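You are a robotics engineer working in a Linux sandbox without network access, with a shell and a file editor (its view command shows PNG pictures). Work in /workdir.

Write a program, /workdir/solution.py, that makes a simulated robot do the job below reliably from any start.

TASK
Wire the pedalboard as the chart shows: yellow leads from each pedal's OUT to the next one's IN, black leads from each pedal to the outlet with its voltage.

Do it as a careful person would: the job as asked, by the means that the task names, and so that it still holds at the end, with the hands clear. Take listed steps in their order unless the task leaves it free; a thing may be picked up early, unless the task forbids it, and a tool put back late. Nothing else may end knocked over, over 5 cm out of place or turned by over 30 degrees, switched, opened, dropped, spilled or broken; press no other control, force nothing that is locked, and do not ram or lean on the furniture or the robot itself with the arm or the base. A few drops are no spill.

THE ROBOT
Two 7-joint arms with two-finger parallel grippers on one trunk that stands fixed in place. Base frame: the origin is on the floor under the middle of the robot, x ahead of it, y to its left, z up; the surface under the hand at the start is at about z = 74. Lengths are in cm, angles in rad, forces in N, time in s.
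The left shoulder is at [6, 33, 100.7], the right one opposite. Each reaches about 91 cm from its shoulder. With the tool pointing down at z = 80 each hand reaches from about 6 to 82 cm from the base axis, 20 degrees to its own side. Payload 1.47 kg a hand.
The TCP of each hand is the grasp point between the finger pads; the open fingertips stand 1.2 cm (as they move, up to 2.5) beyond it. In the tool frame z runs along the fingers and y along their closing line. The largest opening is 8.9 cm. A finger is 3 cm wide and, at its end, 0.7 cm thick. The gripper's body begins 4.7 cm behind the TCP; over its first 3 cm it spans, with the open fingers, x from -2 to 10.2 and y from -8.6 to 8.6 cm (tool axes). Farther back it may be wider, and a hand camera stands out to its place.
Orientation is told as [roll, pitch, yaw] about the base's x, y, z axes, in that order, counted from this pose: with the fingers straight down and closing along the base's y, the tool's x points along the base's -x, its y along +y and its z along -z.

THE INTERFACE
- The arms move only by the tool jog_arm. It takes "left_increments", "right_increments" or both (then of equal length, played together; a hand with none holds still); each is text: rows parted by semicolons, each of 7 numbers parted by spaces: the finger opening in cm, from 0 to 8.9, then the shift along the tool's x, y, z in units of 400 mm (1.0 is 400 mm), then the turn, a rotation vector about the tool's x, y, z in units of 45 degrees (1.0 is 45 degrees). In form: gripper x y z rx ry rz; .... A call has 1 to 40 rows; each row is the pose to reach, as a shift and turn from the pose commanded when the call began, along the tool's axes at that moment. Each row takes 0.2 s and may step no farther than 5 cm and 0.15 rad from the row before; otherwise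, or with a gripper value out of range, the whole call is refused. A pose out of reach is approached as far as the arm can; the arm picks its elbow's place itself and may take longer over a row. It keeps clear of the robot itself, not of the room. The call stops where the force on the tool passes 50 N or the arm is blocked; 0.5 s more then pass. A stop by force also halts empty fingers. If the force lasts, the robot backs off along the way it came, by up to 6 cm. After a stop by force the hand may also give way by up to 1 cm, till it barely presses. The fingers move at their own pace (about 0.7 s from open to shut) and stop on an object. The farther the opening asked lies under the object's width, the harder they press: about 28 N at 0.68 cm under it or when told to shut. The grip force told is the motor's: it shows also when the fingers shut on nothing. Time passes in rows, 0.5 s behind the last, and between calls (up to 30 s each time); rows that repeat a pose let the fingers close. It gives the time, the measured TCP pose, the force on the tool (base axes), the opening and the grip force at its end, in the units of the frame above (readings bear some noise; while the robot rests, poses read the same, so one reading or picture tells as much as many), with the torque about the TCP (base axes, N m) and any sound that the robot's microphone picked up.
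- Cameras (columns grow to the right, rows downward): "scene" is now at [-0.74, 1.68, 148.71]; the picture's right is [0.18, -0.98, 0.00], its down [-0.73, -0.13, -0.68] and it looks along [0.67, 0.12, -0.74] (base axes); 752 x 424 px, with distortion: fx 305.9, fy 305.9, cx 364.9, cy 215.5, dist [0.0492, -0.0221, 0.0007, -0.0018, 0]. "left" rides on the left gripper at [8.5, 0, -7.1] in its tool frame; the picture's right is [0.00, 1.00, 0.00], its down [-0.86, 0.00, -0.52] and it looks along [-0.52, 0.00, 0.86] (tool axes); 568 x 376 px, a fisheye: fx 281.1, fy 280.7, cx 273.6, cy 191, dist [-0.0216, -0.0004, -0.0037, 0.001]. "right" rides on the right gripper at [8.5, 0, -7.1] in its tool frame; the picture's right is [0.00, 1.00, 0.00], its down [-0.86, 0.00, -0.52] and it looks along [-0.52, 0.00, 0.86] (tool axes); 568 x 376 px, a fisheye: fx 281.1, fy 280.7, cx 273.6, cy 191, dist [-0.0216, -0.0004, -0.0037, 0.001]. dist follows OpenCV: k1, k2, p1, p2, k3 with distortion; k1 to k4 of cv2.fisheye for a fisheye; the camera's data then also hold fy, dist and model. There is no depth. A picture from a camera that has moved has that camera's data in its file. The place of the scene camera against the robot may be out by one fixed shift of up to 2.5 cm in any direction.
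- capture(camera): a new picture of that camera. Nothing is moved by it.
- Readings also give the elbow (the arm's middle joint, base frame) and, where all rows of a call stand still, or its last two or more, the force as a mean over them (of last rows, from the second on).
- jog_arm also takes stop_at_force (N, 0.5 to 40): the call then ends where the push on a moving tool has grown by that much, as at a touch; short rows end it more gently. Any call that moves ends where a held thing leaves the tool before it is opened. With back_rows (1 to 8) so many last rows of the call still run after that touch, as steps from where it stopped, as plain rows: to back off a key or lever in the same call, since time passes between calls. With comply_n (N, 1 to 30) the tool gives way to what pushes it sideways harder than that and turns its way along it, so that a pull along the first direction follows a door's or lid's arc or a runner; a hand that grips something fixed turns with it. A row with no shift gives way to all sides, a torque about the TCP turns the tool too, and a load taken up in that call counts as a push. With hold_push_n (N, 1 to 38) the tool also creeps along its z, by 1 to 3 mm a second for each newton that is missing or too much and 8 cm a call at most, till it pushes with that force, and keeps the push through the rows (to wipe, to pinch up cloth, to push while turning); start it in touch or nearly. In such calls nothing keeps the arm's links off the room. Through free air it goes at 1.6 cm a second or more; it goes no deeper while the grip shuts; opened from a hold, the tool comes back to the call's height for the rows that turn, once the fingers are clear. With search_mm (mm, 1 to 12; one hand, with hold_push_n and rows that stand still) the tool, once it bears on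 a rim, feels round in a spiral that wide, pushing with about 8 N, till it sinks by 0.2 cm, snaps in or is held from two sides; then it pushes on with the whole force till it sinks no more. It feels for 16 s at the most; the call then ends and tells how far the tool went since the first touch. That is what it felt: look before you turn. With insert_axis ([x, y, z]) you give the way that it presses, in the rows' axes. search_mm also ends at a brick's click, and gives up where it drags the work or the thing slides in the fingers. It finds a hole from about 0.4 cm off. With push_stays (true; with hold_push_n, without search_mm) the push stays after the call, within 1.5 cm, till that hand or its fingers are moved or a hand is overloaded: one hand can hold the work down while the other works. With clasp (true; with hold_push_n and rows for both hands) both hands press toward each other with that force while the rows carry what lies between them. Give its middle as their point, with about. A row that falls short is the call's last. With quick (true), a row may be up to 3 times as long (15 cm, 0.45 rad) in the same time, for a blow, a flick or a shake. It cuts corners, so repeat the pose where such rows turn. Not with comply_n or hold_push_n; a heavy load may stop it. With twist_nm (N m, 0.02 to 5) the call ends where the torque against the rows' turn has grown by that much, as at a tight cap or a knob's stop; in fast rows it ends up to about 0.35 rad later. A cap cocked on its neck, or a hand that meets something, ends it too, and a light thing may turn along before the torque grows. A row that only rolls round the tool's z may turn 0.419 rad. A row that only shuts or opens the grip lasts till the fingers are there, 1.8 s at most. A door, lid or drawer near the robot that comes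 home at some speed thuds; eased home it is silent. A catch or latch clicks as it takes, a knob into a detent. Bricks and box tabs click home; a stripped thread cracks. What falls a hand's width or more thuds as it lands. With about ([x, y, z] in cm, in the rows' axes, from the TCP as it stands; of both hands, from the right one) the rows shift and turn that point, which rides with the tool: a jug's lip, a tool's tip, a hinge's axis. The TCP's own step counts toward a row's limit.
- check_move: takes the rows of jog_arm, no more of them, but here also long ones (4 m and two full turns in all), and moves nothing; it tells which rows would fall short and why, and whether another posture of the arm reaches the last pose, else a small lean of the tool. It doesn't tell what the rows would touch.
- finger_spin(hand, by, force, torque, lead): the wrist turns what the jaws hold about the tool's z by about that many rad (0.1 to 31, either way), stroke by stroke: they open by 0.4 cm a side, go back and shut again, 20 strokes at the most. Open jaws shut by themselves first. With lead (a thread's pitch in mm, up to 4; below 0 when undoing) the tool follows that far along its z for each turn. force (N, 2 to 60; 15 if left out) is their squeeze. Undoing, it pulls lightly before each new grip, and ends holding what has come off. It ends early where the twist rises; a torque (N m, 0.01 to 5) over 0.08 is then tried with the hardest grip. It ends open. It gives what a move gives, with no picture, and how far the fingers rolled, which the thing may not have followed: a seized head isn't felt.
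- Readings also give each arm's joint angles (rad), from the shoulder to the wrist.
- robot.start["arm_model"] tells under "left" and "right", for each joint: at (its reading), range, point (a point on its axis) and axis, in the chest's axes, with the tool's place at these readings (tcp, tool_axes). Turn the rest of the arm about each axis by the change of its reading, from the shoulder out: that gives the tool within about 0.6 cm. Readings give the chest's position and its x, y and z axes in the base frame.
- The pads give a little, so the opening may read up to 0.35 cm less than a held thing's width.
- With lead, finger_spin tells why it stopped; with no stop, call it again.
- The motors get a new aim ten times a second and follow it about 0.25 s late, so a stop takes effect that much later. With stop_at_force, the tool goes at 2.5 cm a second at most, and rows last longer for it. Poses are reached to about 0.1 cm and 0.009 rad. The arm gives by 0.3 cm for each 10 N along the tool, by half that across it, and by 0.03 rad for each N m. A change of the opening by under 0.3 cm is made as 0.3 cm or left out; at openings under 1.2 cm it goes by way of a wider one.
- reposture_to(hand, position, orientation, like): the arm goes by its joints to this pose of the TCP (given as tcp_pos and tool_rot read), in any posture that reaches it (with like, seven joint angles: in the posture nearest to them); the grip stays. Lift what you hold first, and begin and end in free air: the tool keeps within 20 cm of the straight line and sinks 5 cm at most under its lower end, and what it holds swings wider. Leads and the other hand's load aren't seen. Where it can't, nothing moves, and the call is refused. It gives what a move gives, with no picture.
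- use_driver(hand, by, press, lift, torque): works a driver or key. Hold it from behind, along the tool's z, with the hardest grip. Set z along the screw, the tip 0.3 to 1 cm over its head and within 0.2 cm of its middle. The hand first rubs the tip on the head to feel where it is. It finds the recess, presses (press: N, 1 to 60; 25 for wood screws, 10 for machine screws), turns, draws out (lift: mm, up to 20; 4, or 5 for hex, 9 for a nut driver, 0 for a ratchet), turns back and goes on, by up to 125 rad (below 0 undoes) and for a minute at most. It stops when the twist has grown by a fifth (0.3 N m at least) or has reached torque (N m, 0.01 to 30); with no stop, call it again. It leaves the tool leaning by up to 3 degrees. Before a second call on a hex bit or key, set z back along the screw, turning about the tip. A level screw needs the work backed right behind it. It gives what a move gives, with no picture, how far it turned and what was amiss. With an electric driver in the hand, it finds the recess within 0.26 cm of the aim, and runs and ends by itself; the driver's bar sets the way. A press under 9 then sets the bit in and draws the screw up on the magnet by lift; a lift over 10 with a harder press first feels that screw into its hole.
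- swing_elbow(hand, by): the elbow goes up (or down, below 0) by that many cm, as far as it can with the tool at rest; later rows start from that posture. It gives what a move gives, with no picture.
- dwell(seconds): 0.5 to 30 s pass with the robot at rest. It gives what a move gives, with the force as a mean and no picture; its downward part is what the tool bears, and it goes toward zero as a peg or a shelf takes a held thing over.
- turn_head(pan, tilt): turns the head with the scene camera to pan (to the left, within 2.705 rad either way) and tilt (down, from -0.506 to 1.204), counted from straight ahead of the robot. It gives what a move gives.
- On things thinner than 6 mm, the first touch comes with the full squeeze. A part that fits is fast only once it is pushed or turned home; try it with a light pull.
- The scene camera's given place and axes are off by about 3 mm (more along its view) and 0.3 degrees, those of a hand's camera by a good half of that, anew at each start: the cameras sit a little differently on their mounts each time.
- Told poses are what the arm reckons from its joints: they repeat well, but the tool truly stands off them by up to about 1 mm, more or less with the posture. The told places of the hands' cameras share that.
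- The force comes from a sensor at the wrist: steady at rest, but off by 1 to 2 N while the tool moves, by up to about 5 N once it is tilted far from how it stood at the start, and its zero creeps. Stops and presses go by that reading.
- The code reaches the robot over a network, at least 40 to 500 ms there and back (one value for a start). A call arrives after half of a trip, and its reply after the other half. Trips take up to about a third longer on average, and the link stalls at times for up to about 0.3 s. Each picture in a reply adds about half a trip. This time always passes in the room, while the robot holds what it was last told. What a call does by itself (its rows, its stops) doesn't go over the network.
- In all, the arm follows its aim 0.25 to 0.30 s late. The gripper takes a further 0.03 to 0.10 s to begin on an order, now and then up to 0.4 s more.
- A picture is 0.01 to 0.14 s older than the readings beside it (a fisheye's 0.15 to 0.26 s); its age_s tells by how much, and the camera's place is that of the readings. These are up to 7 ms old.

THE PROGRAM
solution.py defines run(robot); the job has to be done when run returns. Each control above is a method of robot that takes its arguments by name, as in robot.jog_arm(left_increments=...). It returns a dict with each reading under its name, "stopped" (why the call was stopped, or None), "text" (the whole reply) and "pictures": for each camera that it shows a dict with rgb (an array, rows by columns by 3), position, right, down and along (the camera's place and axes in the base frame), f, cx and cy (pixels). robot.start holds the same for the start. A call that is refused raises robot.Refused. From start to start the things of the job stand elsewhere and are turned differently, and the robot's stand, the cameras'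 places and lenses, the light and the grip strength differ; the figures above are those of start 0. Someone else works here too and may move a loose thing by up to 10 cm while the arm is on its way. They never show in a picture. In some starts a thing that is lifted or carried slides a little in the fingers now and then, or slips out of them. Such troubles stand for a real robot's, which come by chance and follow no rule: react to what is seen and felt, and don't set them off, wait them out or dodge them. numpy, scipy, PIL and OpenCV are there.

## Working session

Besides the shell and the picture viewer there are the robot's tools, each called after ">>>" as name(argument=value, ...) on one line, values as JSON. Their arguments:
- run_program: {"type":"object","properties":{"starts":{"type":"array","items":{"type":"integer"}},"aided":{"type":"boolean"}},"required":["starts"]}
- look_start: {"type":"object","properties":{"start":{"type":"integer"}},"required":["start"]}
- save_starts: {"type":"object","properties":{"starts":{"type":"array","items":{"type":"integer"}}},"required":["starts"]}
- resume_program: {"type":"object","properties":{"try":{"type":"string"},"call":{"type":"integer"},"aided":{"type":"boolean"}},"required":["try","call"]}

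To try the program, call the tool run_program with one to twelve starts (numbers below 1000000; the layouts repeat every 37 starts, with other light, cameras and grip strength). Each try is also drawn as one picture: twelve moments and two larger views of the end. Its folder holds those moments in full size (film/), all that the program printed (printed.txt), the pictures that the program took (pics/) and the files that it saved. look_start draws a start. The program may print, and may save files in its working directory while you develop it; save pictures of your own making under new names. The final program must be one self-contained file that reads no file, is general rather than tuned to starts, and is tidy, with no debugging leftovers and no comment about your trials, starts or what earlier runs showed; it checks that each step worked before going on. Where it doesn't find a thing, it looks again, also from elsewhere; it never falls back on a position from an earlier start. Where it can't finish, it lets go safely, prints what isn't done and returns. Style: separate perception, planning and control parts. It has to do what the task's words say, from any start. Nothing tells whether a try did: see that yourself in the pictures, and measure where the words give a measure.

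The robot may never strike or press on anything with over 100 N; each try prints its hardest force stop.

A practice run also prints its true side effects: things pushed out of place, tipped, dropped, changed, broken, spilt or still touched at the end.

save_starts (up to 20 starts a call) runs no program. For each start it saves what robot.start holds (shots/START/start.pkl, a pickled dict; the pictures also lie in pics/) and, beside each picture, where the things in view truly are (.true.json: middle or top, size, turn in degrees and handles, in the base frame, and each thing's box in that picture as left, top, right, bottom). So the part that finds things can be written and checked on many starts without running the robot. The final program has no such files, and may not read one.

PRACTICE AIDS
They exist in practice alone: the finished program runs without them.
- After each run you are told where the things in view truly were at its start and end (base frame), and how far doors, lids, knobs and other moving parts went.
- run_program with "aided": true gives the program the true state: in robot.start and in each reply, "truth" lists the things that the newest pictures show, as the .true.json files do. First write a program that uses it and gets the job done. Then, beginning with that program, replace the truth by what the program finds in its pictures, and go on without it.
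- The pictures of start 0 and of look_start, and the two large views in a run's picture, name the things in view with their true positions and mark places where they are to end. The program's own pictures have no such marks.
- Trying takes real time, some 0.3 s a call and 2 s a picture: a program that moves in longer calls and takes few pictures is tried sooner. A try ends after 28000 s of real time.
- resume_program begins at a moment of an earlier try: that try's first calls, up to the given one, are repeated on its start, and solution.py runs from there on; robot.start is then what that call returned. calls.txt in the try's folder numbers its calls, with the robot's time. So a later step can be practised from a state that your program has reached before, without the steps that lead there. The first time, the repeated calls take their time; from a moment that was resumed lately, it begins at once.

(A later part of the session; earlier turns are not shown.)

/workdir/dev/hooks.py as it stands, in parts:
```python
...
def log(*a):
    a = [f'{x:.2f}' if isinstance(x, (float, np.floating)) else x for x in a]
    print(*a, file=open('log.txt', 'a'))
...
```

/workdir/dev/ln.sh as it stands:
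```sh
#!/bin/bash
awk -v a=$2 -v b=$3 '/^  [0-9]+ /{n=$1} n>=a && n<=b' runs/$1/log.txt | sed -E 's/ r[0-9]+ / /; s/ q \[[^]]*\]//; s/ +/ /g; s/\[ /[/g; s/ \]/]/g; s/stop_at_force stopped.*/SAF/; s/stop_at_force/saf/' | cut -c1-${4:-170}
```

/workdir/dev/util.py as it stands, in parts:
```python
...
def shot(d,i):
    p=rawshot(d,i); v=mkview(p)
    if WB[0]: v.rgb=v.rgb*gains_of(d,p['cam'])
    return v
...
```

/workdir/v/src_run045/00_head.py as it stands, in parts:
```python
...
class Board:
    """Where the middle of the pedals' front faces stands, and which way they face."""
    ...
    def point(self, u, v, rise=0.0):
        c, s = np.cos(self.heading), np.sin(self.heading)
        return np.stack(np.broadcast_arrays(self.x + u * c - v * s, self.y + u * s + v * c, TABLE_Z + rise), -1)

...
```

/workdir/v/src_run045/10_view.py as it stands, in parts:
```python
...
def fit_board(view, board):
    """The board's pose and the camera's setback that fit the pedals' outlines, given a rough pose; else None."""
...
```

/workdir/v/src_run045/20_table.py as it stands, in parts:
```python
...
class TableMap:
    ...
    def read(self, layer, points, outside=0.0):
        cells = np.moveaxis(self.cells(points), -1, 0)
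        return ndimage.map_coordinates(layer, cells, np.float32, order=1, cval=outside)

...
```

View /workdir/v/b.png

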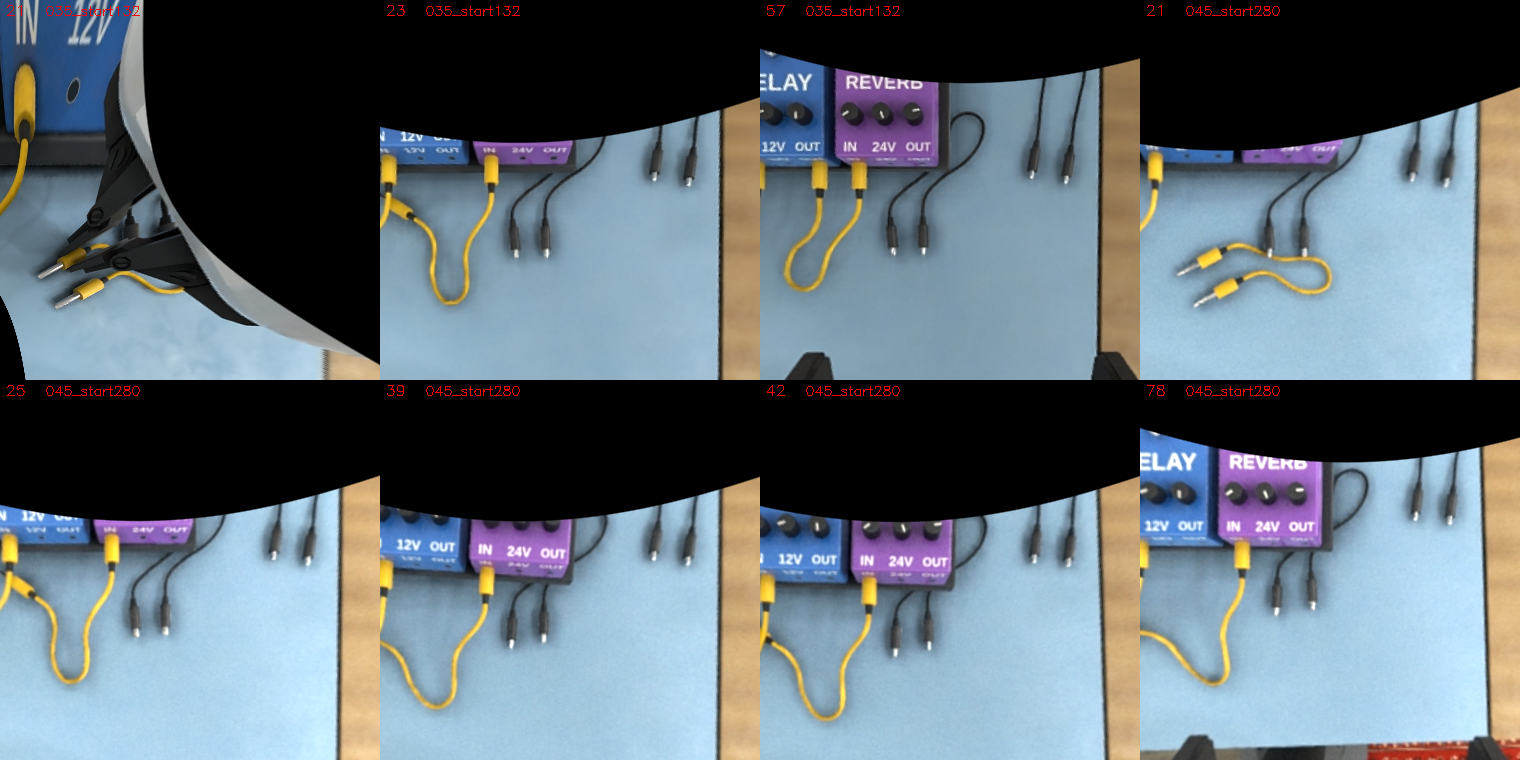

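```bash
cd /workdir; dev/ln.sh 045_start280 233 264 190 | grep -v "^ MATES"; python -m dev.t_s 045_start280 32 33 35 36
```

```text
 234 r travel0 t482 [42.97 7.66 93.03] err [0.04 0.05 0.03] h1.78/1.78 tilt0.098 F [-0.2 -0.1 0.] gap 8.87 
 235 r jog3 t484 [42.9 7.58 83.47] err [-0.03 -0.03 -0.03] h1.78/1.78 tilt0.105 F [0.3 -0.2 0.3] gap 2.75 
 [shot 32 call 236]
HOVER (array([0.21, -0.76, 0.]), np.float64(-0.19), np.float32(0.91)) (np.float64(0.15546218487394958), 2.4, 0.1)
 RUNIN [[0.22, 0.0, 0.16], [0.11, 2.4, 0.0], [0.06, 3.8, 0.0]]
 237 r jog4 t486 [42.97 10.6 78.68] err [0.03 -0.01 0.01] h1.59/1.59 tilt0.094 F [-0.1 -0.3 0.2] gap 2.39 
 238 r jog12 t490 [43. 6.83 76.92] err [-0.02 0.02 0.] h1.59/1.59 tilt0.105 F [-0.2 1.4 0.] gap 2.36 saf 
 239 r jog3 t491 [43.04 6.79 76.67] err [0.02 -0.02 0.] h1.59/1.59 tilt0.099 F [-0.2 1.3 0.4] gap 2.39 saf 
 240 r jog1 t493 [43.29 6.75 76.79] err [0.25 -0.04 0.12] h1.59/1.59 tilt0.100 F [3.7 0.6 0.9] gap 1.37 
 [shot 33 call 241]
HOLD 1.37 [2.54 -0.13 2.35] None
 242 r jog1 t495 [43.01 6.78 76.69] err [-0.28 0.03 -0.1] h1.59/1.59 tilt0.098 F [1.2 0.8 0.5] gap 2.09 
 243 r jog3 t497 [43.06 6.77 86.39] err [0.05 -0.01 -0.11] h1.59/1.59 tilt0.098 F [0.3 -0.2 0.2] gap 2.09 
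 244 r jog4 t499 [42.94 6.73 93.03] err [-0.07 -0.05 0.03] h1.59/1.59 tilt0.098 F [-0.2 0. -0.2] gap 8.84 
LINK ('DELAY OUT', 'REVERB IN') attempt 5 empty ['DELAY OUT']
 245 r travel0 t502 [33.55 -9.09 99.44] err [0.03 -0. -0.06] h0.00/0.00 tilt0.331 F [0. -0.3 -0.1] gap 8.84 
 [shot 34 call 246]
 grasp ('right', np.float64(0.31512605042016806), np.True_, np.float64(4.120490334825586))
 247 r travel0 t508 [43.33 7.95 93.05] err [0.03 0.08 0.05] h1.27/1.27 tilt0.103 F [0.1 0. 0.1] gap 8.84 
 248 r jog3 t509 [43.26 7.79 83.52] err [-0.04 -0.08 0.02] h1.27/1.27 tilt0.098 F [0.1 0.3 -0.3] gap 2.84 
 [shot 35 call 249]
HOVER (array([-0.43, -0.92, 0.]), np.float64(-0.03), np.float32(1.0)) (np.float64(0.0), 2.5999999999999996, 0.1)
 RUNIN [[0.0, 0.0, 0.0], [0.03, 2.4, 0.0], [0.05, 3.8, 0.0]]
 250 r jog3 t511 [42.89 7.26 78.66] err [0. 0.01 -0.01] h1.23/1.24 tilt0.100 F [0. 0.9 1.] gap 2.52 
 251 r jog7 t514 [42.95 7.25 76.77] err [0.06 -0. 0.1] h1.24/1.24 tilt0.101 F [0.9 1.1 3.1] gap 2.52 saf 
 252 r jog1 t515 [43.01 7.3 77.11] err [0.06 0.05 0.34] h1.23/1.24 tilt0.110 F [1.2 0.6 6.9] gap 1.15 
 [shot 36 call 253]
HOLD 1.15 [2.03 -0.13 2.65] False
 254 r jog1 t518 [43.12 7.37 77.1] err [0.11 0.07 -0.01] h1.23/1.23 tilt0.105 F [-0.4 0.8 0.] gap 2.09 
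 255 r jog3 t519 [42.97 7.22 85.99] err [-0.15 -0.15 -0.51] h1.24/1.23 tilt0.102 F [0.1 -0.3 -0.6] gap 2.09 
 256 r jog4 t521 [43.02 7.43 93.] err [-0.1 0.06 0.] h1.23/1.23 tilt0.105 F [0.3 -0.3 -0.2] gap 8.84 
LINK ('DELAY OUT', 'REVERB IN') attempt 6 empty ['DELAY OUT']
 257 r travel0 t523 [33.55 -9.1 99.52] err [0.03 -0.01 0.02] h0.00/0.00 tilt0.330 F [0.1 -0.3 -0.1] gap 8.84 
 [shot 37 call 258]
 grasp ('right', np.float64(0.23529411764705882), np.True_, np.float64(3.1574518894562957))
 259 r travel0 t528 [44.31 9.3 93.01] err [0.02 0.03 0.01] h1.25/1.25 tilt0.101 F [0.3 0. -0.4] gap 8.84 
 260 r jog3 t530 [44.28 9.27 83.47] err [-0.01 -0. -0.03] h1.25/1.25 tilt0.099 F [-0.2 0.3 -0.1] gap 2.75 
 [shot 38 call 261]
HOVER (array([-0.43, -0.89, 0.]), np.float64(-0.01), np.float32(1.0)) (np.float64(0.0), 2.5999999999999996, 0.1)
 RUNIN [[0.0, 0.0, 0.0], [0.03, 2.4, 0.0], [0.05, 3.8, 0.0]]
 262 r jog1 t532 [44.24 9.24 86.5] err [-0.04 -0.03 0.] h1.25/1.25 tilt0.096 F [-0.2 0. 0.] gap 2.75 
 263 r jog4 t533 [44.31 9.26 93.02] err [0.03 -0.01 0.02] h1.25/1.25 tilt0.099 F [-0.1 -0.1 0.] gap 8.87 
LINK ('DELAY OUT', 'REVERB IN') attempt 7 empty ['DELAY OUT']
 264 r travel0 t536 [33.5 -9.07 99.5] err [-0.02 0.02 0.] h0.00/0.00 tilt0.330 F [0.1 -0.2 -0.1] gap 8.87 
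 [shot 39 call 265]
 grasp ('right', np.float64(0.24369747899159663), np.True_, np.float64(4.25837785452938))
TUG ('left', array([-8.82, -1.88]), array([-18.41, -0.8]), np.float64(-1.8896193208604029), np.float64(-1.10175311793944), np.float64(2.4512630667965762), 0.0, 'PLUG')
```

View /workdir/v/a.png

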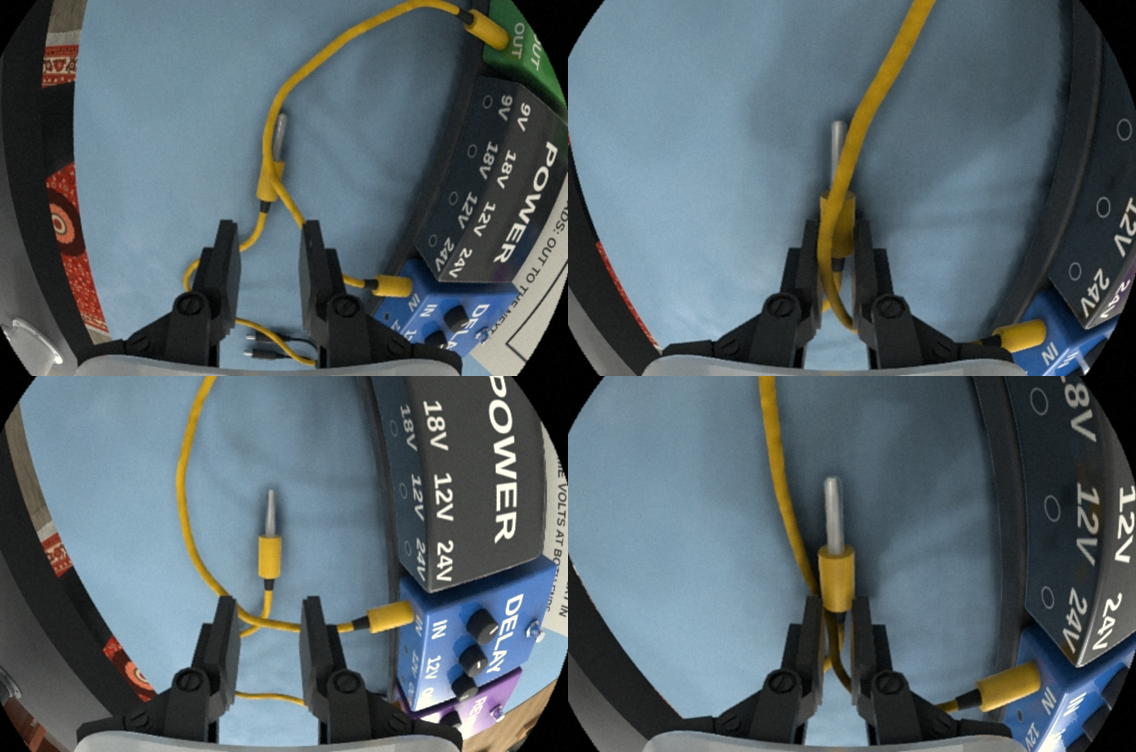

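```bash
cd /workdir; cat > dev/st_patch.py <<'E'
import re,glob,sys,os
rows=[]
for d in sorted(glob.glob('runs/0[2-4]*')):
    n=int(os.path.basename(d)[:3])
    if n<27 or not os.path.exists(d+'/log.txt'): continue
    t=open(d+'/log.txt').read()
    if 'ORDER' not in t: continue
    st=int(d.split('start')[1])
    blocks=re.split(r"(?m)^LINK ",t)[1:]
    done=[]
    links={}
    for b in blocks:
        m=re.match(r"\('(\w+ \w+)', '(\w+ \w+)'\) attempt (\d+) empty (\[.*\])",b)
        if not m or 'OUT' not in m[1]: continue
        L=links.setdefault(m[1],dict(n=0,first=None,mate=None,tugs=0,before=list(links)))
        if m[4]=='[]': L['done']=True; continue
        L['n']+=1
        f=re.search(r"FIRST \d+ \[\s*(\S+)\s+(\S+?)\s*\] (\S+) twin .*?cost (\S+) \('(\w+)', '([^']+)'.*?\) (\[.*\])",b)
        if f: L['first']=(float(f[1]),float(f[2]),float(f[3]),f[6],'hoist' if 'hoist True' in b else '',f[7])
        if m[4].count("'")==2:
            L['tugs']+=1
            if not L['mate']:
                ms=re.findall(r"\(\[(\S+), (\S+)\], (\S+), (\S+), (\S+), (\S+)\)",b)
                if ms:
                    x=max(ms,key=lambda x:float(x[5])); L['mate']=tuple(map(float,x[:3]))
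    for k,L in links.items():
        rows.append((k,st%37,n,st,L))
want=sys.argv[1]
for k,l,n,st,L in sorted(rows,key=lambda r:r[:3]):
    if k.startswith(want):
        f=L['first']
        print(f"L{l:2d} {n} {st:3d} after {len(L['before'])}",f and "(%5.1f,%5.1f) h%5.2f %-10s %5s %s"%f,'mate',L['mate'],'n',L['n'],'second',L['tugs'],'' if L.get('done') else 'UNDONE')
E
python dev/st_patch.py DELAY | cut -c1-170
```

```text
L 0 35 111 after 2 ( -9.9,-19.8) h 1.78 DELAY OUT        [2.6, 11.4] mate (-2.1, -20.0, -0.2) n 3 second 2 
L 0 45 259 after 2 (-10.2,-20.0) h 1.77 DELAY OUT        [2.6, 11.3] mate (-1.9, -20.6, -0.2) n 3 second 2 
L 1 40 186 after 2 (-14.5,-16.1) h 2.06 REVERB IN        [0.6, 2.6] mate (-9.5, -6.4, 1.4) n 3 second 2 
L 2 31  39 after 2 (-16.5,-22.9) h 1.71 REVERB IN        [0.3, 2.3] mate (-12.4, -7.2, 1.5) n 2 second 1 
L 3 31  40 after 2 (-18.1,-17.2) h 2.28 REVERB IN        [4.2, 5.0] mate (-12.2, -5.6, 1.7) n 3 second 1 
L 4 31  41 after 1 (-12.4,-21.0) h 1.83 REVERB IN        [0.6, 2.6] mate (-11.4, -8.1, 1.3) n 2 second 1 
L 4 41 226 after 1 (-12.4,-21.0) h 1.82 REVERB IN        [0.6, 2.6] mate (-10.9, -8.2, 1.2) n 2 second 1 
L 5 27  79 after 1 (-18.1,-17.2) h 0.98 REVERB IN        [0.6, 2.1] mate (-13.7, -7.9, 1.5) n 2 second 1 
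L 5 40 190 after 1 (-18.1,-17.2) h 0.98 REVERB IN        [0.7, 2.1] mate (-13.6, -7.9, 1.5) n 2 second 1 
L 6 31  43 after 2 (-13.0,-12.7) h 2.12 REVERB IN        [0.4, 2.3] mate (-14.6, -6.5, 1.7) n 2 second 1 
L 7 35 155 after 2 (-15.1,-20.5) h 2.20 REVERB IN        [0.9, 2.8] mate (-15.9, -7.9, 1.6) n 2 second 1 
L 8 31  45 after 1 (-21.1,-14.5) h 1.42 REVERB IN        [0.4, 2.4] mate (-18.9, -8.4, 1.9) n 2 second 1 
L 9 31  46 after 2 ( -8.9,-19.3) h 1.40 DELAY OUT        [2.5, 11.1] mate (-3.1, -21.7, -0.4) n 4 second 3 
L10 31  47 after 2 ( -9.4,-14.5) h 1.64 REVERB IN        [0.5, 2.5] mate (-2.3, -9.5, 0.6) n 7 second 6 
L10 41 232 after 2 ( -9.6,-14.8) h 1.64 REVERB IN        [0.3, 2.3] mate (-3.1, -9.1, 1.0) n 5 second 4 
L11 27  85 after 2 ( -9.7,-20.7) h 1.25 DELAY OUT        [2.6, 11.2] mate (-5.8, -22.8, -0.6) n 2 second 1 
L11 41 233 after 2 ( -9.3,-20.5) h 1.25 DELAY OUT        [2.7, 11.4] mate (-6.2, -23.0, -0.7) n 2 second 1 
L12 40 197 after 2 (-11.8,-15.8) h 2.01 DELAY OUT        [2.8, 4.7] mate (-6.7, -20.5, -0.5) n 2 second 1 
L12 41 234 after 2 (-11.8,-16.0) h 2.01 DELAY OUT        [2.7, 4.7] mate (-6.9, -20.5, -0.5) n 2 second 1 
L12 45 271 after 2 (-11.7,-16.2) h 2.01 DELAY OUT        [2.6, 4.6] mate (-6.3, -20.5, -0.5) n 2 second 1 
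L13 40 198 after 2 ( -9.7,-15.5) h 1.76 REVERB IN        [0.5, 2.5] mate (-17.6, -8.4, 1.8) n 2 second 1 
L14 27  88 after 2 (-13.4,-14.7) h 2.05 REVERB IN        [2.2, 4.2] mate (-14.0, -8.0, 1.5) n 2 second 1 
L14 41 236 after 2 (-13.5,-14.6) h 2.06 REVERB IN        [0.7, 2.6] mate (-14.7, -8.0, 1.5) n 2 second 1 
L15 40 200 after 1 ( -9.0, -3.5) h 1.19 DELAY OUT        [2.5, 3.0, 5.0, 11.3, 17.7, 20.7, 21.4] mate (-1.5, -15.9, 0.4) n 3 second 2 
L16 40 201 after 2 (-13.5,-17.9) h 1.24 REVERB IN        [0.7, 2.7] mate (-9.3, -8.4, 1.1) n 2 second 1 
L17 40 202 after 2 (-18.3,-17.5) h 1.68 REVERB IN        [0.5, 2.4] mate (-17.3, -8.0, 1.7) n 2 second 1 
L18 40 203 after 2 (-11.0,-22.1) h 1.65 REVERB IN        [0.5, 2.4] mate (-3.2, -11.4, 0.4) n 3 second 2 
L19 28  19 after 2 (-11.8,-18.2) h 1.35 REVERB IN        [0.3, 2.3] mate (-8.5, -8.7, 1.0) n 2 second 1 
L19 35 130 after 2 (-11.3,-18.2) h 1.34 REVERB IN        [0.4, 2.3] mate (-8.5, -8.7, 1.0) n 2 second 1 
L19 41 241 after 2 (-11.5,-18.1) h 1.36 REVERB IN        [0.4, 2.4] mate (-8.2, -8.4, 1.0) n 2 second 1 
L20 27  20 after 1 ( -8.3, -9.9) h 1.43 REVERB IN        [0.4, 3.9, 6.1, 14.5, 24.2] mate (-14.4, -8.1, 1.5) n 5 second 4 
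L20 41 242 after 1 ( -8.1, -9.8) h 1.44 REVERB IN        [0.6, 4.1, 6.3, 14.6] mate (-14.5, -8.3, 1.5) n 4 second 3 
L21 35 132 after 2 ( -9.6,-13.6) h 2.09 REVERB IN        [0.7, 2.7] mate (-3.9, -8.1, 1.1) n 6 second 5 
L21 45 280 after 2 ( -9.8,-13.9) h 2.06 REVERB IN        [0.5, 2.5] mate (-3.5, -8.4, 0.7) n 24 second 23 UNDONE
L22 29  22 after 2 ( -9.5,-17.3) h 1.98 DELAY OUT        [2.6, 5.0] mate (-5.2, -21.2, -0.5) n 2 second 1 
L22 45 281 after 2 ( -9.2,-17.4) h 1.99 DELAY OUT        [2.5, 11.3] mate (-5.4, -21.5, -0.5) n 2 second 1 
L23 29  23 after 2 (-10.6,-14.1) h 2.03 DELAY OUT  hoist [1.7, 12.5] mate (-8.6, -28.9, -1.0) n 3 second 2 
L23 45 282 after 2 (-10.2,-14.5) h 2.02 DELAY OUT  hoist [1.5, 12.2] mate (-1.8, -19.2, -0.1) n 3 second 2 
L24 35 135 after 2 (-12.0,-22.4) h 1.95 DELAY OUT        [2.6, 4.6] mate (-3.4, -21.7, -0.4) n 3 second 2 
L24 45 283 after 2 (-12.4,-22.8) h 1.94 DELAY OUT        [2.4, 4.2] mate (-3.3, -21.3, -0.3) n 3 second 2 
L25 29  25 after 2 (-22.8,-16.4) h 1.42 REVERB IN        [0.5, 2.8] mate (-18.8, -8.4, 1.9) n 2 second 1 
L25 35 136 after 2 (-23.0,-15.9) h 1.41 REVERB IN        [0.5, 2.5] mate (-18.2, -8.5, 1.8) n 2 second 1 
L25 45 284 after 2 (-22.9,-16.3) h 1.43 REVERB IN        [0.4, 2.7] mate (-19.0, -8.3, 1.9) n 2 second 1 
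L26 41 248 after 2 (-14.6,-14.9) h 1.45 REVERB IN        [0.5, 2.5] mate (-13.9, -7.8, 1.5) n 2 second 1 
L27 29  27 after 1 (-11.5,-11.7) h 1.58 DELAY OUT        [2.5, 2.9, 4.9, 11.2] mate (-17.7, -2.8, 1.8) n 5 second 4 
L27 45 286 after 1 (-11.5,-11.6) h 1.57 DELAY OUT        [2.4, 2.9, 4.8, 11.1] mate (-3.8, -15.3, -0.7) n 4 second 3 
L28 29  28 after 2 (-19.2,-20.9) h 1.26 REVERB IN        [0.7, 2.7] mate (-14.0, -7.8, 1.5) n 2 second 1 
L28 45 287 after 2 (-19.9,-21.1) h 1.25 REVERB IN        [0.5, 2.5] mate (-14.3, -7.8, 1.5) n 2 second 1 
L29 29  29 after 2 ( -8.0,-19.5) h 1.60 REVERB IN        [0.5, 2.5] mate (-1.6, -12.6, -2.9) n 10 second 9 
L29 45 288 after 2 (-11.5,-19.6) h 1.62 DELAY OUT        [2.4, 11.2] mate (-7.0, -22.4, -0.7) n 2 second 1 
L30 29  30 after 2 (-10.0,-12.9) h 1.40 REVERB IN        [1.4, 2.4] mate (-10.7, -8.3, 1.2) n 3 second 1 
L30 41 252 after 2 (-10.2,-12.7) h 1.43 REVERB IN        [0.4, 2.4] mate (-10.5, -8.0, 1.1) n 2 second 1 
L31 28  31 after 1 ( -6.3,  4.5) h 1.28 REVERB IN        [3.8, 4.0, 5.4, 11.2] mate (-11.5, -7.0, 1.5) n 4 second 3 
L31 41 253 after 1 ( -6.7,  4.3) h 1.29 REVERB IN        [3.5, 3.7, 5.2, 11.1] mate (-10.8, -6.7, 1.4) n 3 second 2 
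L32 29  32 after 2 (-15.6,-19.6) h 1.90 REVERB IN        [0.6, 2.6] mate (-1.3, -20.5, 1.9) n 3 second 2 
L32 45 291 after 2 (-15.4,-19.6) h 1.91 REVERB IN        [0.6, 2.6] mate (-15.3, -8.0, 1.6) n 2 second 1 
L33 41 255 after 2 (-15.1,-13.2) h 1.76 REVERB IN        [0.5, 2.5] mate (-10.7, -6.0, 1.6) n 3 second 2 
L34 28  34 after 2 (-10.1,-18.8) h 1.53 DELAY OUT        [2.4, 11.2] mate (-9.4, -20.2, -0.8) n 2 second 1 
L34 41 256 after 2 ( -9.7,-18.7) h 1.51 DELAY OUT        [2.5, 11.2] mate (-9.6, -20.1, -0.9) n 2 second 1 
L35 31  35 after 2 ( -6.3,  7.2) h-0.10 DELAY OUT        [11.9, 13.0] mate (-1.7, -13.5, 0.9) n 3 second 2 
L35 35  35 after 2 (-10.6,-20.7) h 1.63 DELAY OUT        [2.4, 11.2] mate (-4.3, -22.1, -0.5) n 2 second 1 
L36 28  36 after 1 ( -7.5,-11.0) h 0.99 REVERB IN        [0.9, 2.2, 4.9, 15.6, 22.8] mate (-9.7, -9.3, 0.8) n 2 second 1 
L36 35 147 after 1 ( -7.5,-11.2) h 0.97 REVERB IN        [0.8, 2.1, 4.8, 15.6, 22.2] mate (-9.6, -10.0, 0.8) n 2 second 1 
L36 45 295 after 1 ( -7.9,-11.0) h 0.99 REVERB IN        [0.9, 2.2, 4.9, 15.6, 23.4] mate (-9.6, -8.9, 0.9) n 2 second 1 
```

```bash
cd /workdir; cat dev/util.py | head -60; cat src/10_view.py | sed -n 95,161p
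```

```text
import sys,pickle,glob,json,time,types
sys.path.insert(0,'/workdir')
from mont import mont,save
for f in sorted(glob.glob('/workdir/src/*.py')): exec(compile(open(f).read(),f,'exec'))
np.set_printoptions(precision=2,suppress=True,linewidth=200)
def mkview(p):
    st=p['state']; h=p['cam']
    return View(p,np.array(st[h+'_tcp_pos']),tool_axes(st[h+'_tool_rot']),st[h+'_finger_gap'])
def shots(d): return pickle.load(open(f'/workdir/runs/{d}/shots.pkl','rb'))
def truth(s):
    th={}
    for c in ['scene','left','right']:
        for t in json.load(open(f'/workdir/shots/{s%37}/pics/000_{c}.true.json'))['things']: th[(t['name'],tuple(t['centre']))]=t
    return list(th.values())
def show(m,layers=False):
    im=m.rgb.copy(); im[~m.seen]*=0.4
    if layers: im=np.dstack([np.maximum(m.yellow,m.metal),np.maximum(np.maximum(m.yellow,m.metal),0.15*m.top),np.maximum(m.black,m.metal)])*255
    return np.ascontiguousarray(im.astype(np.uint8))
def pt(m,p): return tuple(int(round(v)) for v in m.cells(np.asarray(p))[::-1])
def drawplug(im,m,p,col=(255,0,0)):
    s=ahead(p.heading+np.pi/2)*(p.kind.radius+0.3)
    cv2.polylines(im,[np.array([pt(m,q) for q in (p.along(-2.6)+s,p.shoulder+s,p.along(p.kind.pin+0.5),p.shoulder-s,p.along(-2.6)-s)])],True,col,1)
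def up(im): return np.ascontiguousarray(im[::-1,::-1])
def rawshot(d,i): return pickle.load(open(f'/workdir/runs/{d}/shot{i:03d}.pkl','rb'))
WB=[True]
@functools.lru_cache(None)
def gains_of(d,cam):
    for e in [d]+[x.split('/')[-1] for x in sorted(glob.glob('/workdir/runs/*_'+d.split('_')[1]))[::-1]]:
        try:
            if not open(f'/workdir/runs/{e}/log.txt').read(50).lstrip().startswith('1 '): continue
            for i in (0,1):
                p=rawshot(e,i)
                if p['cam']==cam: return white_balance(mkview(p))
        except FileNotFoundError: pass
    return np.ones(3,np.float32)
def shot(d,i):
    p=rawshot(d,i); v=mkview(p)
    if WB[0]: v.rgb=v.rgb*gains_of(d,p['cam'])
    return v
def nshots(d): return len(glob.glob(f'/workdir/runs/{d}/shot[0-9]*.pkl'))
def allshots(d): return [shot(d,i) for i in range(nshots(d))]
def tilt_of(v): return np.arcsin(v.axes[2,0])
            dx, dy, _ = Board(0, 0, heading).point(5.5, pedal[2]) * scale
            total = total + cv2.warpAffine(case, np.float32([[1, 0, -dy], [0, 1, -dx]]), case.shape[::-1])
        total = cv2.GaussianBlur(total, (0, 0), 1.5)
        cell = np.unravel_index(total.argmax(), total.shape)
        if total[cell] > best:
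            best, board = total[cell], Board(*grid[cell][:2], heading)
    return board


def pedal_outline(middle, camera_u, camera_v):
    """Places on a pedal's outline as seen from there: u, v, rise and the way out."""
    places = []
    for v in middle + np.linspace(-3.2, 3.2, 5):
        places += [(0.0, v, PEDAL_RISE if camera_u > 0 else BOARD_RISE, -1, 0), (PEDAL_DEPTH, v, PEDAL_RISE, 1, 0)]
    for side in (-1, 1):
        if side * (camera_v - middle) < PEDAL_HALF:
            places += [(u, middle + side * PEDAL_HALF, PEDAL_RISE, 0, side) for u in (1.0, 1.8, 7.0, 8.5, 10.0)]
    return places


def shows_moved(view, board):
    """Whether this view shows the pedals' colours beyond one side of where the board's pose has them."""
    free, out, sides = view.open_pixels(), np.array([[1.0], [2.0]]), {}
    for k, pedal in enumerate(PEDALS):
        outline = pedal_outline(pedal[2], *board.local(view.position))
        outline += [(0.0, v, rise, 0, dv) for u, v, _, _, dv in outline if u == 1.0 for rise in (3.6, 4.6, 5.6)]
        u, v, rise, du, dv = np.transpose(outline)
        points = board.point(u + du * out, v + dv * out, rise)
        stray = case_colours(view.sample(points))[k]
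        for row, column in np.argwhere(view.sample(points, free) > 0.99):
            sides.setdefault((du[column], dv[column]), []).append(stray[row, column])
    return any(len(side) >= 6 and np.mean(side) > 0.2 for side in sides.values())


def find_edges(view, board, radius):
    """Where each pedal's colour ends: the places on the outlines, each with how far out the edge shows."""
    steps = np.arange(-radius - 0.6, radius + 0.6, 0.02)
    out, along = np.meshgrid(steps, np.linspace(-0.6, 0.6, 9))
    frame, edges = np.ones(view.rgb.shape[:2], np.float32), []
    for _, _, middle, hue in PEDALS:
        colour = view.rgb @ np.float32(np.cos(np.radians(hue - np.array([0, 120, 240]))) / 1.5)
        for u, v, rise, du, dv in pedal_outline(middle, *board.local(view.position)):
            strip = board.point(u + du * out + dv * along, v + dv * out + du * along, rise)
            profile = np.percentile(view.sample(strip, colour), 65, axis=0)
            shown = ndimage.minimum_filter1d(view.sample(strip, frame).min(0) > 0.99, 41) & (abs(steps) < radius)
            drop = -12.5 * ndimage.gaussian_filter1d(profile, 5, order=1) * shown
            inside = ndimage.uniform_filter1d(profile, 25, origin=12)[drop.argmax()]
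            if inside > 8 and drop.max() > max(6, 0.3 * inside):
                edges.append((u, v, rise, du, dv, steps[drop.argmax()]))
    return np.reshape(edges, (-1, 6)).T


def fit_board(view, board):
    """The board's pose and the camera's setback that fit the pedals' outlines, given a rough pose; else None."""
    for radius in (2.5, 0.8):
        u, v, rise, du, dv, out = find_edges(view, board, radius)
        if len(out) < 5:
            return None
        camera_u, camera_v = board.local(view.position)
        outward = np.outer(du, ahead(board.heading)) + np.outer(dv, ahead(board.heading + np.pi / 2))
        slope = (du * (u - camera_u) + dv * (v - camera_v)) / (view.position[2] - TABLE_Z - rise)
        effect = np.c_[du, dv, dv * u - du * v, (outward + np.outer(slope, UP)) @ view.rotation[:, 2]]
        fit = least_squares(lambda q: np.r_[(effect @ q - out) / (1 + slope ** 2), q[2], 0.1 * q[3]], np.zeros(4),
                            loss='cauchy', f_scale=0.07, x_scale=[1, 1, 0.05, 1])
        board = Board(*board.point(*fit.x[:2])[:2], board.heading + fit.x[2])
    good = abs(fit.fun[:-2]) < 0.2
    return (board, view.setback + fit.x[3]) if good[du != 0].sum() >= 3 and good[dv != 0].sum() >= 2 else None
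```

```bash
cd /workdir; cat > dev/t_x.py <<'E'
from dev.util import *
d='045_start280'
b=Board(55.3,13.21,-0.0376)
for i in (24,26,28,30,31,32,33,34,35,36,37,38,39,40,41):
    v=shot(d,i); f=fit_board(v,b)
    print(i, f and (np.round([f[0].x,f[0].y,100*f[0].heading],2), np.round(f[0].point(0,-20)[:2],2)))
E
python -m dev.t_x; grep -n BOARD runs/045_start280/log.txt | head -14
```

```text
24 (array([53.44, 13.16,  0.35]), array([53.51, -6.83]))
26 (array([53.48, 12.7 ,  2.29]), array([53.94, -7.3 ]))
28 (array([53.58, 12.32,  1.47]), array([53.88, -7.68]))
30 (array([53.68, 12.72,  1.91]), array([54.06, -7.28]))
31 None
32 (array([53.54, 13.27,  0.22]), array([53.59, -6.73]))
33 None
34 None
35 None
36 None
37 None
38 None
39 None
40 None
41 (array([55.34, 13.22, -4.  ]), array([54.54, -6.76]))
7:BOARD [53.44 13.23  1.17] 0.17
8:BOARD [53.51 13.27  0.37] 0.28
43:BOARD [53.27 13.15  1.12] 0.11
97:BOARD [53.35 13.08  1.2 ] 0.13
147:BOARD [53.22 13.26  0.93] 0.16
203:BOARD [53.23 13.07  1.07] -0.01
258:BOARD [53.46 13.17  0.27] 0.24
417:BOARD [55.3  13.21 -3.76] -0.03
443:BOARD [51.36 13.51 -5.3 ] 0.08
444:BOARD [51.46 13.68 -5.9 ] 0.09
549:BOARD [51.36 13.55 -5.3 ] 0.02
550:BOARD [51.51 13.65 -6.11] 0.14
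619:BOARD None (Board(x=np.float64(50.38647438972871), y=np.float64(13.399259432881244), heading=np.float64(-0.0362173341986181)), np.float64(0.07023916981917032))
632:BOARD [50.47 13.52 -3.29] 0.12
```

```bash
cd /workdir; cat > dev/st_mate.py <<'E'
import re,glob,os
tot=0
for d in sorted(glob.glob('runs/0[3-4]*')):
    n=int(os.path.basename(d)[:3])
    if n<31 or not os.path.exists(d+'/log.txt'): continue
    t=open(d+'/log.txt').read()
    for b in re.split(r"(?m)^LINK ",t)[1:]:
        ls=re.findall(r"MATES \S+ expected (\d+) (.*)",b)
        if not ls: continue
        tot+=1
        rows=[[tuple(map(float,x)) for x in re.findall(r"\(\[(\S+), (\S+)\], (\S+), (\S+), (\S+), (\S+)\)",l)] for _,l in ls]
        if any(sum(x[4]<20 for x in r)>1 for r in rows):
            print(os.path.basename(d),b[:42].replace("'",''),'PICK' if 'HOVER' in b else 'tug', 'SNAP' if 'snap' in b else '')
            for (e,_),r in zip(ls,rows): print('      e',e,' '.join("(%.0f,%.0f)s%.2f c%.1f m%.1f"%(x[0],x[1],x[3],x[4],x[5]) for x in r if x[4]<60 or x[5]>-8))
print(tot)
E
python dev/st_mate.py
```

```text
031_start35 (PHASER OUT, DELAY IN) attempt 5 empty tug 
      e 1 (-11,26)s0.56 c8.0 m7.4
      e 1 (-9,16)s0.53 c12.9 m-7.9
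      e 1 (-12,-1)s0.56 c2.1 m13.4 (-14,24)s0.51 c3.8 m11.2
      e 1 (-9,16)s0.56 c12.0 m-6.3 (-14,33)s0.51 c9.9 m5.1 (-12,-1)s0.52 c19.1 m-4.1
031_start35 (PHASER OUT, DELAY IN) attempt 7 empty tug 
      e 1 (-11,26)s0.54 c8.1 m6.9
      e 1 
      e 1 (-12,-1)s0.57 c2.0 m13.9 (-14,24)s0.50 c4.0 m11.0
      e 1 (-14,32)s0.52 c14.1 m0.9 (-9,16)s0.51 c14.2 m-9.2
031_start35 (PHASER OUT, DELAY IN) attempt 8 empty PICK 
      e 1 (-11,26)s0.54 c9.2 m5.8 (-9,16)s0.51 c14.4 m-9.4
      e 1 (-9,16)s0.54 c13.1 m-8.1
      e 1 (-12,-1)s0.55 c2.1 m12.9
031_start35 (PHASER OUT, DELAY IN) attempt 9 empty tug 
      e 1 (-9,16)s0.51 c14.0 m-9.0
      e 1 (-9,16)s0.54 c13.4 m-8.4
      e 1 (-11,-1)s0.54 c2.0 m13.0 (-14,24)s0.50 c4.2 m10.8
      e 1 (-9,16)s0.51 c15.3 m-10.3
031_start35 (PHASER OUT, DELAY IN) attempt 10 empt tug 
      e 1 (-11,26)s0.57 c7.7 m8.1 (-11,-1)s0.51 c2.1 m12.9
035_start132 (PHASER 18V, POWER 18V) attempt 9 empt tug 
      e 0 (-10,18)s0.83 c3.1 m21.9 (-10,3)s0.60 c24.0 m-21.9 (-9,16)s0.52 c13.3 m1.7
035_start136 (FUZZ 9V, POWER 9V) attempt 2 empty [ PICK SNAP
      e 0 (-21,16)s0.98 c7.4 m14.3 (-22,33)s0.98 c10.5 m11.1
      e 0 (-22,33)s0.99 c10.0 m11.6
035_start136 (REVERB 24V, POWER 24V) attempt 2 empt PICK 
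      e 1 (-23,-2)s0.92 c8.1 m-4.3 (-17,-8)s0.87 c1.2 m9.4 (-18,-31)s0.65 c18.6 m-29.6
035_start136 (REVERB 24V, POWER 24V) attempt 3 empt PICK SNAP
      e 1 (-23,-2)s0.98 c9.2 m-5.5 (-17,-8)s0.96 c1.6 m12.7 (-18,-31)s0.80 c18.1 m-24.4
035_start136 (FUZZ 9V, POWER 9V) attempt 1 empty [ tug 
      e 0 (-1,1)s0.76 c10.3 m14.7 (-3,6)s0.53 c14.1 m-0.1
035_start136 (FUZZ 9V, POWER 9V) attempt 3 empty [ tug 
      e 0 (-1,1)s0.74 c10.5 m10.3 (-1,2)s0.69 c10.8 m-2.8
035_start136 (FUZZ 9V, POWER 9V) attempt 6 empty [ tug 
      e 0 (-1,1)s0.73 c9.0 m14.8 (-6,5)s0.56 c12.7 m-2.5 (-1,3)s0.58 c9.9 m-9.0
035_start136 (FUZZ 9V, POWER 9V) attempt 10 empty [ tug 
      e 1 (-1,1)s0.76 c7.2 m7.8
      e 1 (-8,5)s0.60 c16.5 m1.0
      e 1 (-1,4)s0.57 c11.7 m4.2 (-1,6)s0.53 c12.8 m2.2 (-8,-7)s0.57 c49.6 m-8.8
      e 1 (-8,-9)s0.73 c32.7 m-0.8 (-1,2)s0.54 c8.5 m-6.1
035_start147 (PHASER OUT, DELAY IN) attempt 6 empty PICK SNAP
      e 0 (-11,-2)s0.92 c1.9 m23.1 (-6,20)s0.52 c8.3 m-9.7
040_start197 (REVERB 24V, POWER 24V) attempt 1 empt PICK SNAP
      e 2 (-23,2)s1.00 c3.0 m22.0 (-13,-39)s0.95 c11.8 m-9.3 (-10,-40)s0.96 c11.5 m-9.0
040_start201 (FUZZ 9V, POWER 9V) attempt 2 empty [ PICK SNAP
      e 2 (-20,-3)s0.99 c3.5 m21.5 (-9,44)s0.97 c11.4 m-8.6 (-17,40)s0.98 c14.0 m-11.4
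040_start202 (FUZZ 9V, POWER 9V) attempt 1 empty [ PICK SNAP
      e 2 (-7,28)s1.00 c50.3 m-20.9 (-13,30)s0.99 c18.1 m-13.8 (-19,14)s1.00 c1.7 m16.1
041_start234 (FUZZ 9V, POWER 9V) attempt 1 empty [ PICK SNAP
      e 2 (-15,38)s1.00 c11.8 m-0.7 (-10,27)s0.96 c28.9 m0.0 (-8,25)s0.91 c39.1 m-12.1
      e 2 (-15,38)s1.00 c14.1 m-3.1 (-10,27)s0.94 c26.7 m-18.7 (-8,24)s0.96 c25.2 m-19.3
      e 2 (-15,38)s0.98 c16.9 m-9.1 (-8,24)s0.95 c15.8 m-10.0 (-10,27)s0.90 c17.2 m-10.8
      e 2 (-15,38)s1.00 c15.8 m-8.0 (-8,25)s0.98 c39.1 m-19.3 (-10,27)s0.95 c25.9 m-18.7
041_start234 (REVERB 24V, POWER 24V) attempt 1 empt PICK SNAP
      e 2 (-19,4)s1.00 c4.8 m20.2 (-11,-41)s0.97 c16.7 m8.3
041_start234 (PHASER 18V, POWER 18V) attempt 14 emp tug 
      e 0 (-11,15)s0.93 c5.7 m19.3 (-11,16)s0.62 c14.7 m-5.6
041_start234 (PHASER 18V, POWER 18V) attempt 2 empt PICK 
      e 0 (-10,2)s0.66 c17.5 m2.9
      e 0 (-10,2)s0.70 c16.5 m5.8
      e 0 (-11,-10)s0.79 c11.0 m14.0 (-10,-8)s0.59 c14.2 m-8.4 (-9,0)s0.67 c15.5 m-1.6
041_start234 (PHASER 18V, POWER 18V) attempt 3 empt tug 
      e 0 (-10,2)s0.67 c16.6 m4.5
      e 0 (-10,2)s0.68 c16.9 m4.7
      e 0 (-11,-10)s0.77 c11.0 m14.0 (-10,-8)s0.59 c14.4 m-9.7 (-9,0)s0.66 c15.6 m-2.1
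041_start234 (PHASER 18V, POWER 18V) attempt 4 empt tug 
      e 0 (-10,2)s0.67 c16.7 m4.3
      e 0 (-10,2)s0.67 c17.0 m3.8
      e 0 (-10,-10)s0.74 c11.7 m13.1 (-10,-8)s0.63 c19.3 m-12.1 (-9,0)s0.66 c16.8 m-3.2
041_start234 (PHASER 18V, POWER 18V) attempt 6 empt tug 
      e 0 
      e 0 
      e 0 (-11,-8)s0.61 c18.2 m-0.2 (-11,-10)s0.53 c11.6 m3.4
      e 0 
041_start236 (REVERB 24V, POWER 24V) attempt 1 empt tug 
      e 3 (-20,-13)s0.99 c1.5 m8.6 (-5,-27)s0.82 c55.8 m0.0
      e 3 (-19,-14)s0.98 c8.1 m2.1 (-4,-25)s0.86 c19.0 m-0.6 (-4,-28)s0.86 c15.9 m-3.2
      e 3 (-5,-26)s0.89 c44.9 m-10.0 (-20,-13)s0.77 c2.3 m7.9
      e 3 (-20,-13)s0.98 c2.6 m2.1 (-4,-27)s0.84 c49.6 m-12.9 (-4,-25)s0.74 c43.1 m-14.9
041_start253 (DELAY OUT, REVERB IN) attempt 1 empty tug 
      e 2 (-6,-6)s0.96 c58.3 m-22.7 (-11,-7)s0.84 c2.0 m2.3 (-15,-13)s0.79 c9.4 m-7.2
      e 2 (-15,-13)s0.71 c11.4 m-11.8 (-11,-6)s0.61 c2.0 m-5.0
      e 2 (-11,-7)s0.99 c2.2 m1.8 (-6,-6)s0.99 c14.0 m-12.5 (-15,-13)s0.75 c7.4 m-5.9 (-3,-20)s0.52 c42.6 m-18.1
      e 2 (-6,-6)s0.92 c21.9 m-20.5 (-15,-13)s0.77 c10.1 m-8.4 (-11,-7)s0.63 c3.0 m-5.1
041_start253 (DELAY OUT, REVERB IN) attempt 2 empty PICK SNAP
      e 2 (-10,-3)s0.94 c1.9 m2.0 (-15,-12)s0.94 c13.3 m-11.7
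042_start12 (FUZZ 9V, POWER 9V) attempt 1 empty [ PICK SNAP
      e 2 (-7,25)s1.00 c54.5 m-22.7 (-19,0)s0.95 c6.1 m16.9 (-15,29)s0.94 c10.8 m-8.8 (-15,30)s0.61 c19.8 m-15.8
042_start17 (FUZZ 9V, POWER 9V) attempt 1 empty [ PICK 
      e 2 (-6,28)s1.00 c46.5 m-20.7 (-14,29)s1.00 c16.3 m-11.8 (-19,3)s0.95 c5.9 m18.5
042_start17 (FUZZ 9V, POWER 9V) attempt 2 empty [ tug 
      e 2 (-14,29)s1.00 c16.1 m-11.7 (-6,28)s1.00 c56.1 m-20.8 (-19,3)s0.97 c6.0 m19.0
042_start19 (REVERB 24V, POWER 24V) attempt 1 empt PICK SNAP
      e 2 (-19,-2)s1.00 c4.0 m6.5 (-10,-25)s0.88 c10.1 m-7.7 (-8,-24)s0.81 c13.0 m-20.3 (-9,-22)s0.63 c24.2 m-27.9
045_start271 (FUZZ 9V, POWER 9V) attempt 1 empty [ PICK SNAP
      e 2 (-19,2)s1.00 c2.3 m16.3 (-16,30)s1.00 c11.6 m-9.6 (-8,25)s1.00 c52.1 m-22.9
045_start271 (REVERB 24V, POWER 24V) attempt 4 empt PICK SNAP
      e 2 (-14,-40)s0.98 c5.7 m-3.8 (-9,-40)s0.99 c5.2 m-3.0
      e 2 (-9,-40)s0.95 c4.0 m-1.8 (-14,-40)s0.96 c4.3 m-2.3
      e 2 (-14,-40)s1.00 c6.9 m-5.0 (-9,-39)s0.98 c6.4 m-4.3 (-21,-40)s0.94 c1.4 m6.5
045_start280 (DELAY OUT, REVERB IN) attempt 0 empty tug 
      e 0 
      e 0 (-2,-8)s0.69 c2.8 m19.4 (-5,-5)s0.55 c5.8 m9.2
045_start280 (DELAY OUT, REVERB IN) attempt 5 empty PICK 
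      e 0 (-14,-22)s0.92 c11.0 m14.0 (-14,-19)s0.59 c13.6 m0.8
045_start281 (FUZZ 9V, POWER 9V) attempt 2 empty [ tug 
      e 2 (-20,2)s0.99 c2.5 m6.3 (-19,8)s0.91 c4.8 m4.5 (-8,18)s0.90 c43.2 m-16.7
      e 2 (-20,2)s0.99 c5.3 m3.5 (-8,18)s0.98 c44.9 m-16.7 (-19,8)s0.93 c8.0 m1.3
      e 2 (-20,2)s0.98 c1.2 m7.6 (-19,8)s0.87 c4.4 m4.9
      e 2 (-20,2)s1.00 c2.4 m5.2 (-19,8)s0.93 c4.1 m5.2 (-8,18)s0.73 c19.9 m-14.0
045_start281 (FUZZ 9V, POWER 9V) attempt 3 empty [ PICK SNAP
      e 2 (-21,4)s1.00 c1.5 m23.5 (-19,10)s0.93 c3.1 m21.9
      e 2 (-21,4)s0.97 c3.9 m13.4 (-19,10)s0.96 c6.3 m18.7 (-14,19)s0.76 c21.6 m-5.2
045_start286 (DELAY OUT, REVERB IN) attempt 2 empty tug 
      e 0 
      e 0 (-2,-16)s0.78 c2.3 m20.5 (-13,-18)s0.65 c11.4 m4.9
045_start286 (DELAY OUT, REVERB IN) attempt 3 empty PICK SNAP
      e 0 (-12,-28)s0.99 c1.4 m23.6 (-16,-15)s0.58 c16.8 m-0.4
045_start286 (REVERB 24V, POWER 24V) attempt 1 empt PICK SNAP
      e 1 (-18,-34)s0.96 c9.2 m12.8 (-19,-32)s0.94 c9.5 m0.2
045_start295 (REVERB 24V, POWER 24V) attempt 4 empt PICK SNAP
      e 2 (-18,1)s0.99 c6.5 m6.6 (-12,-23)s0.88 c19.0 m-4.0
      e 2 (-18,1)s0.99 c7.7 m2.7 (-11,-23)s0.83 c31.3 m-10.0 (-10,-21)s0.50 c38.2 m-17.3
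      e 0 (-18,1)s0.79 c4.2 m6.2
526
```

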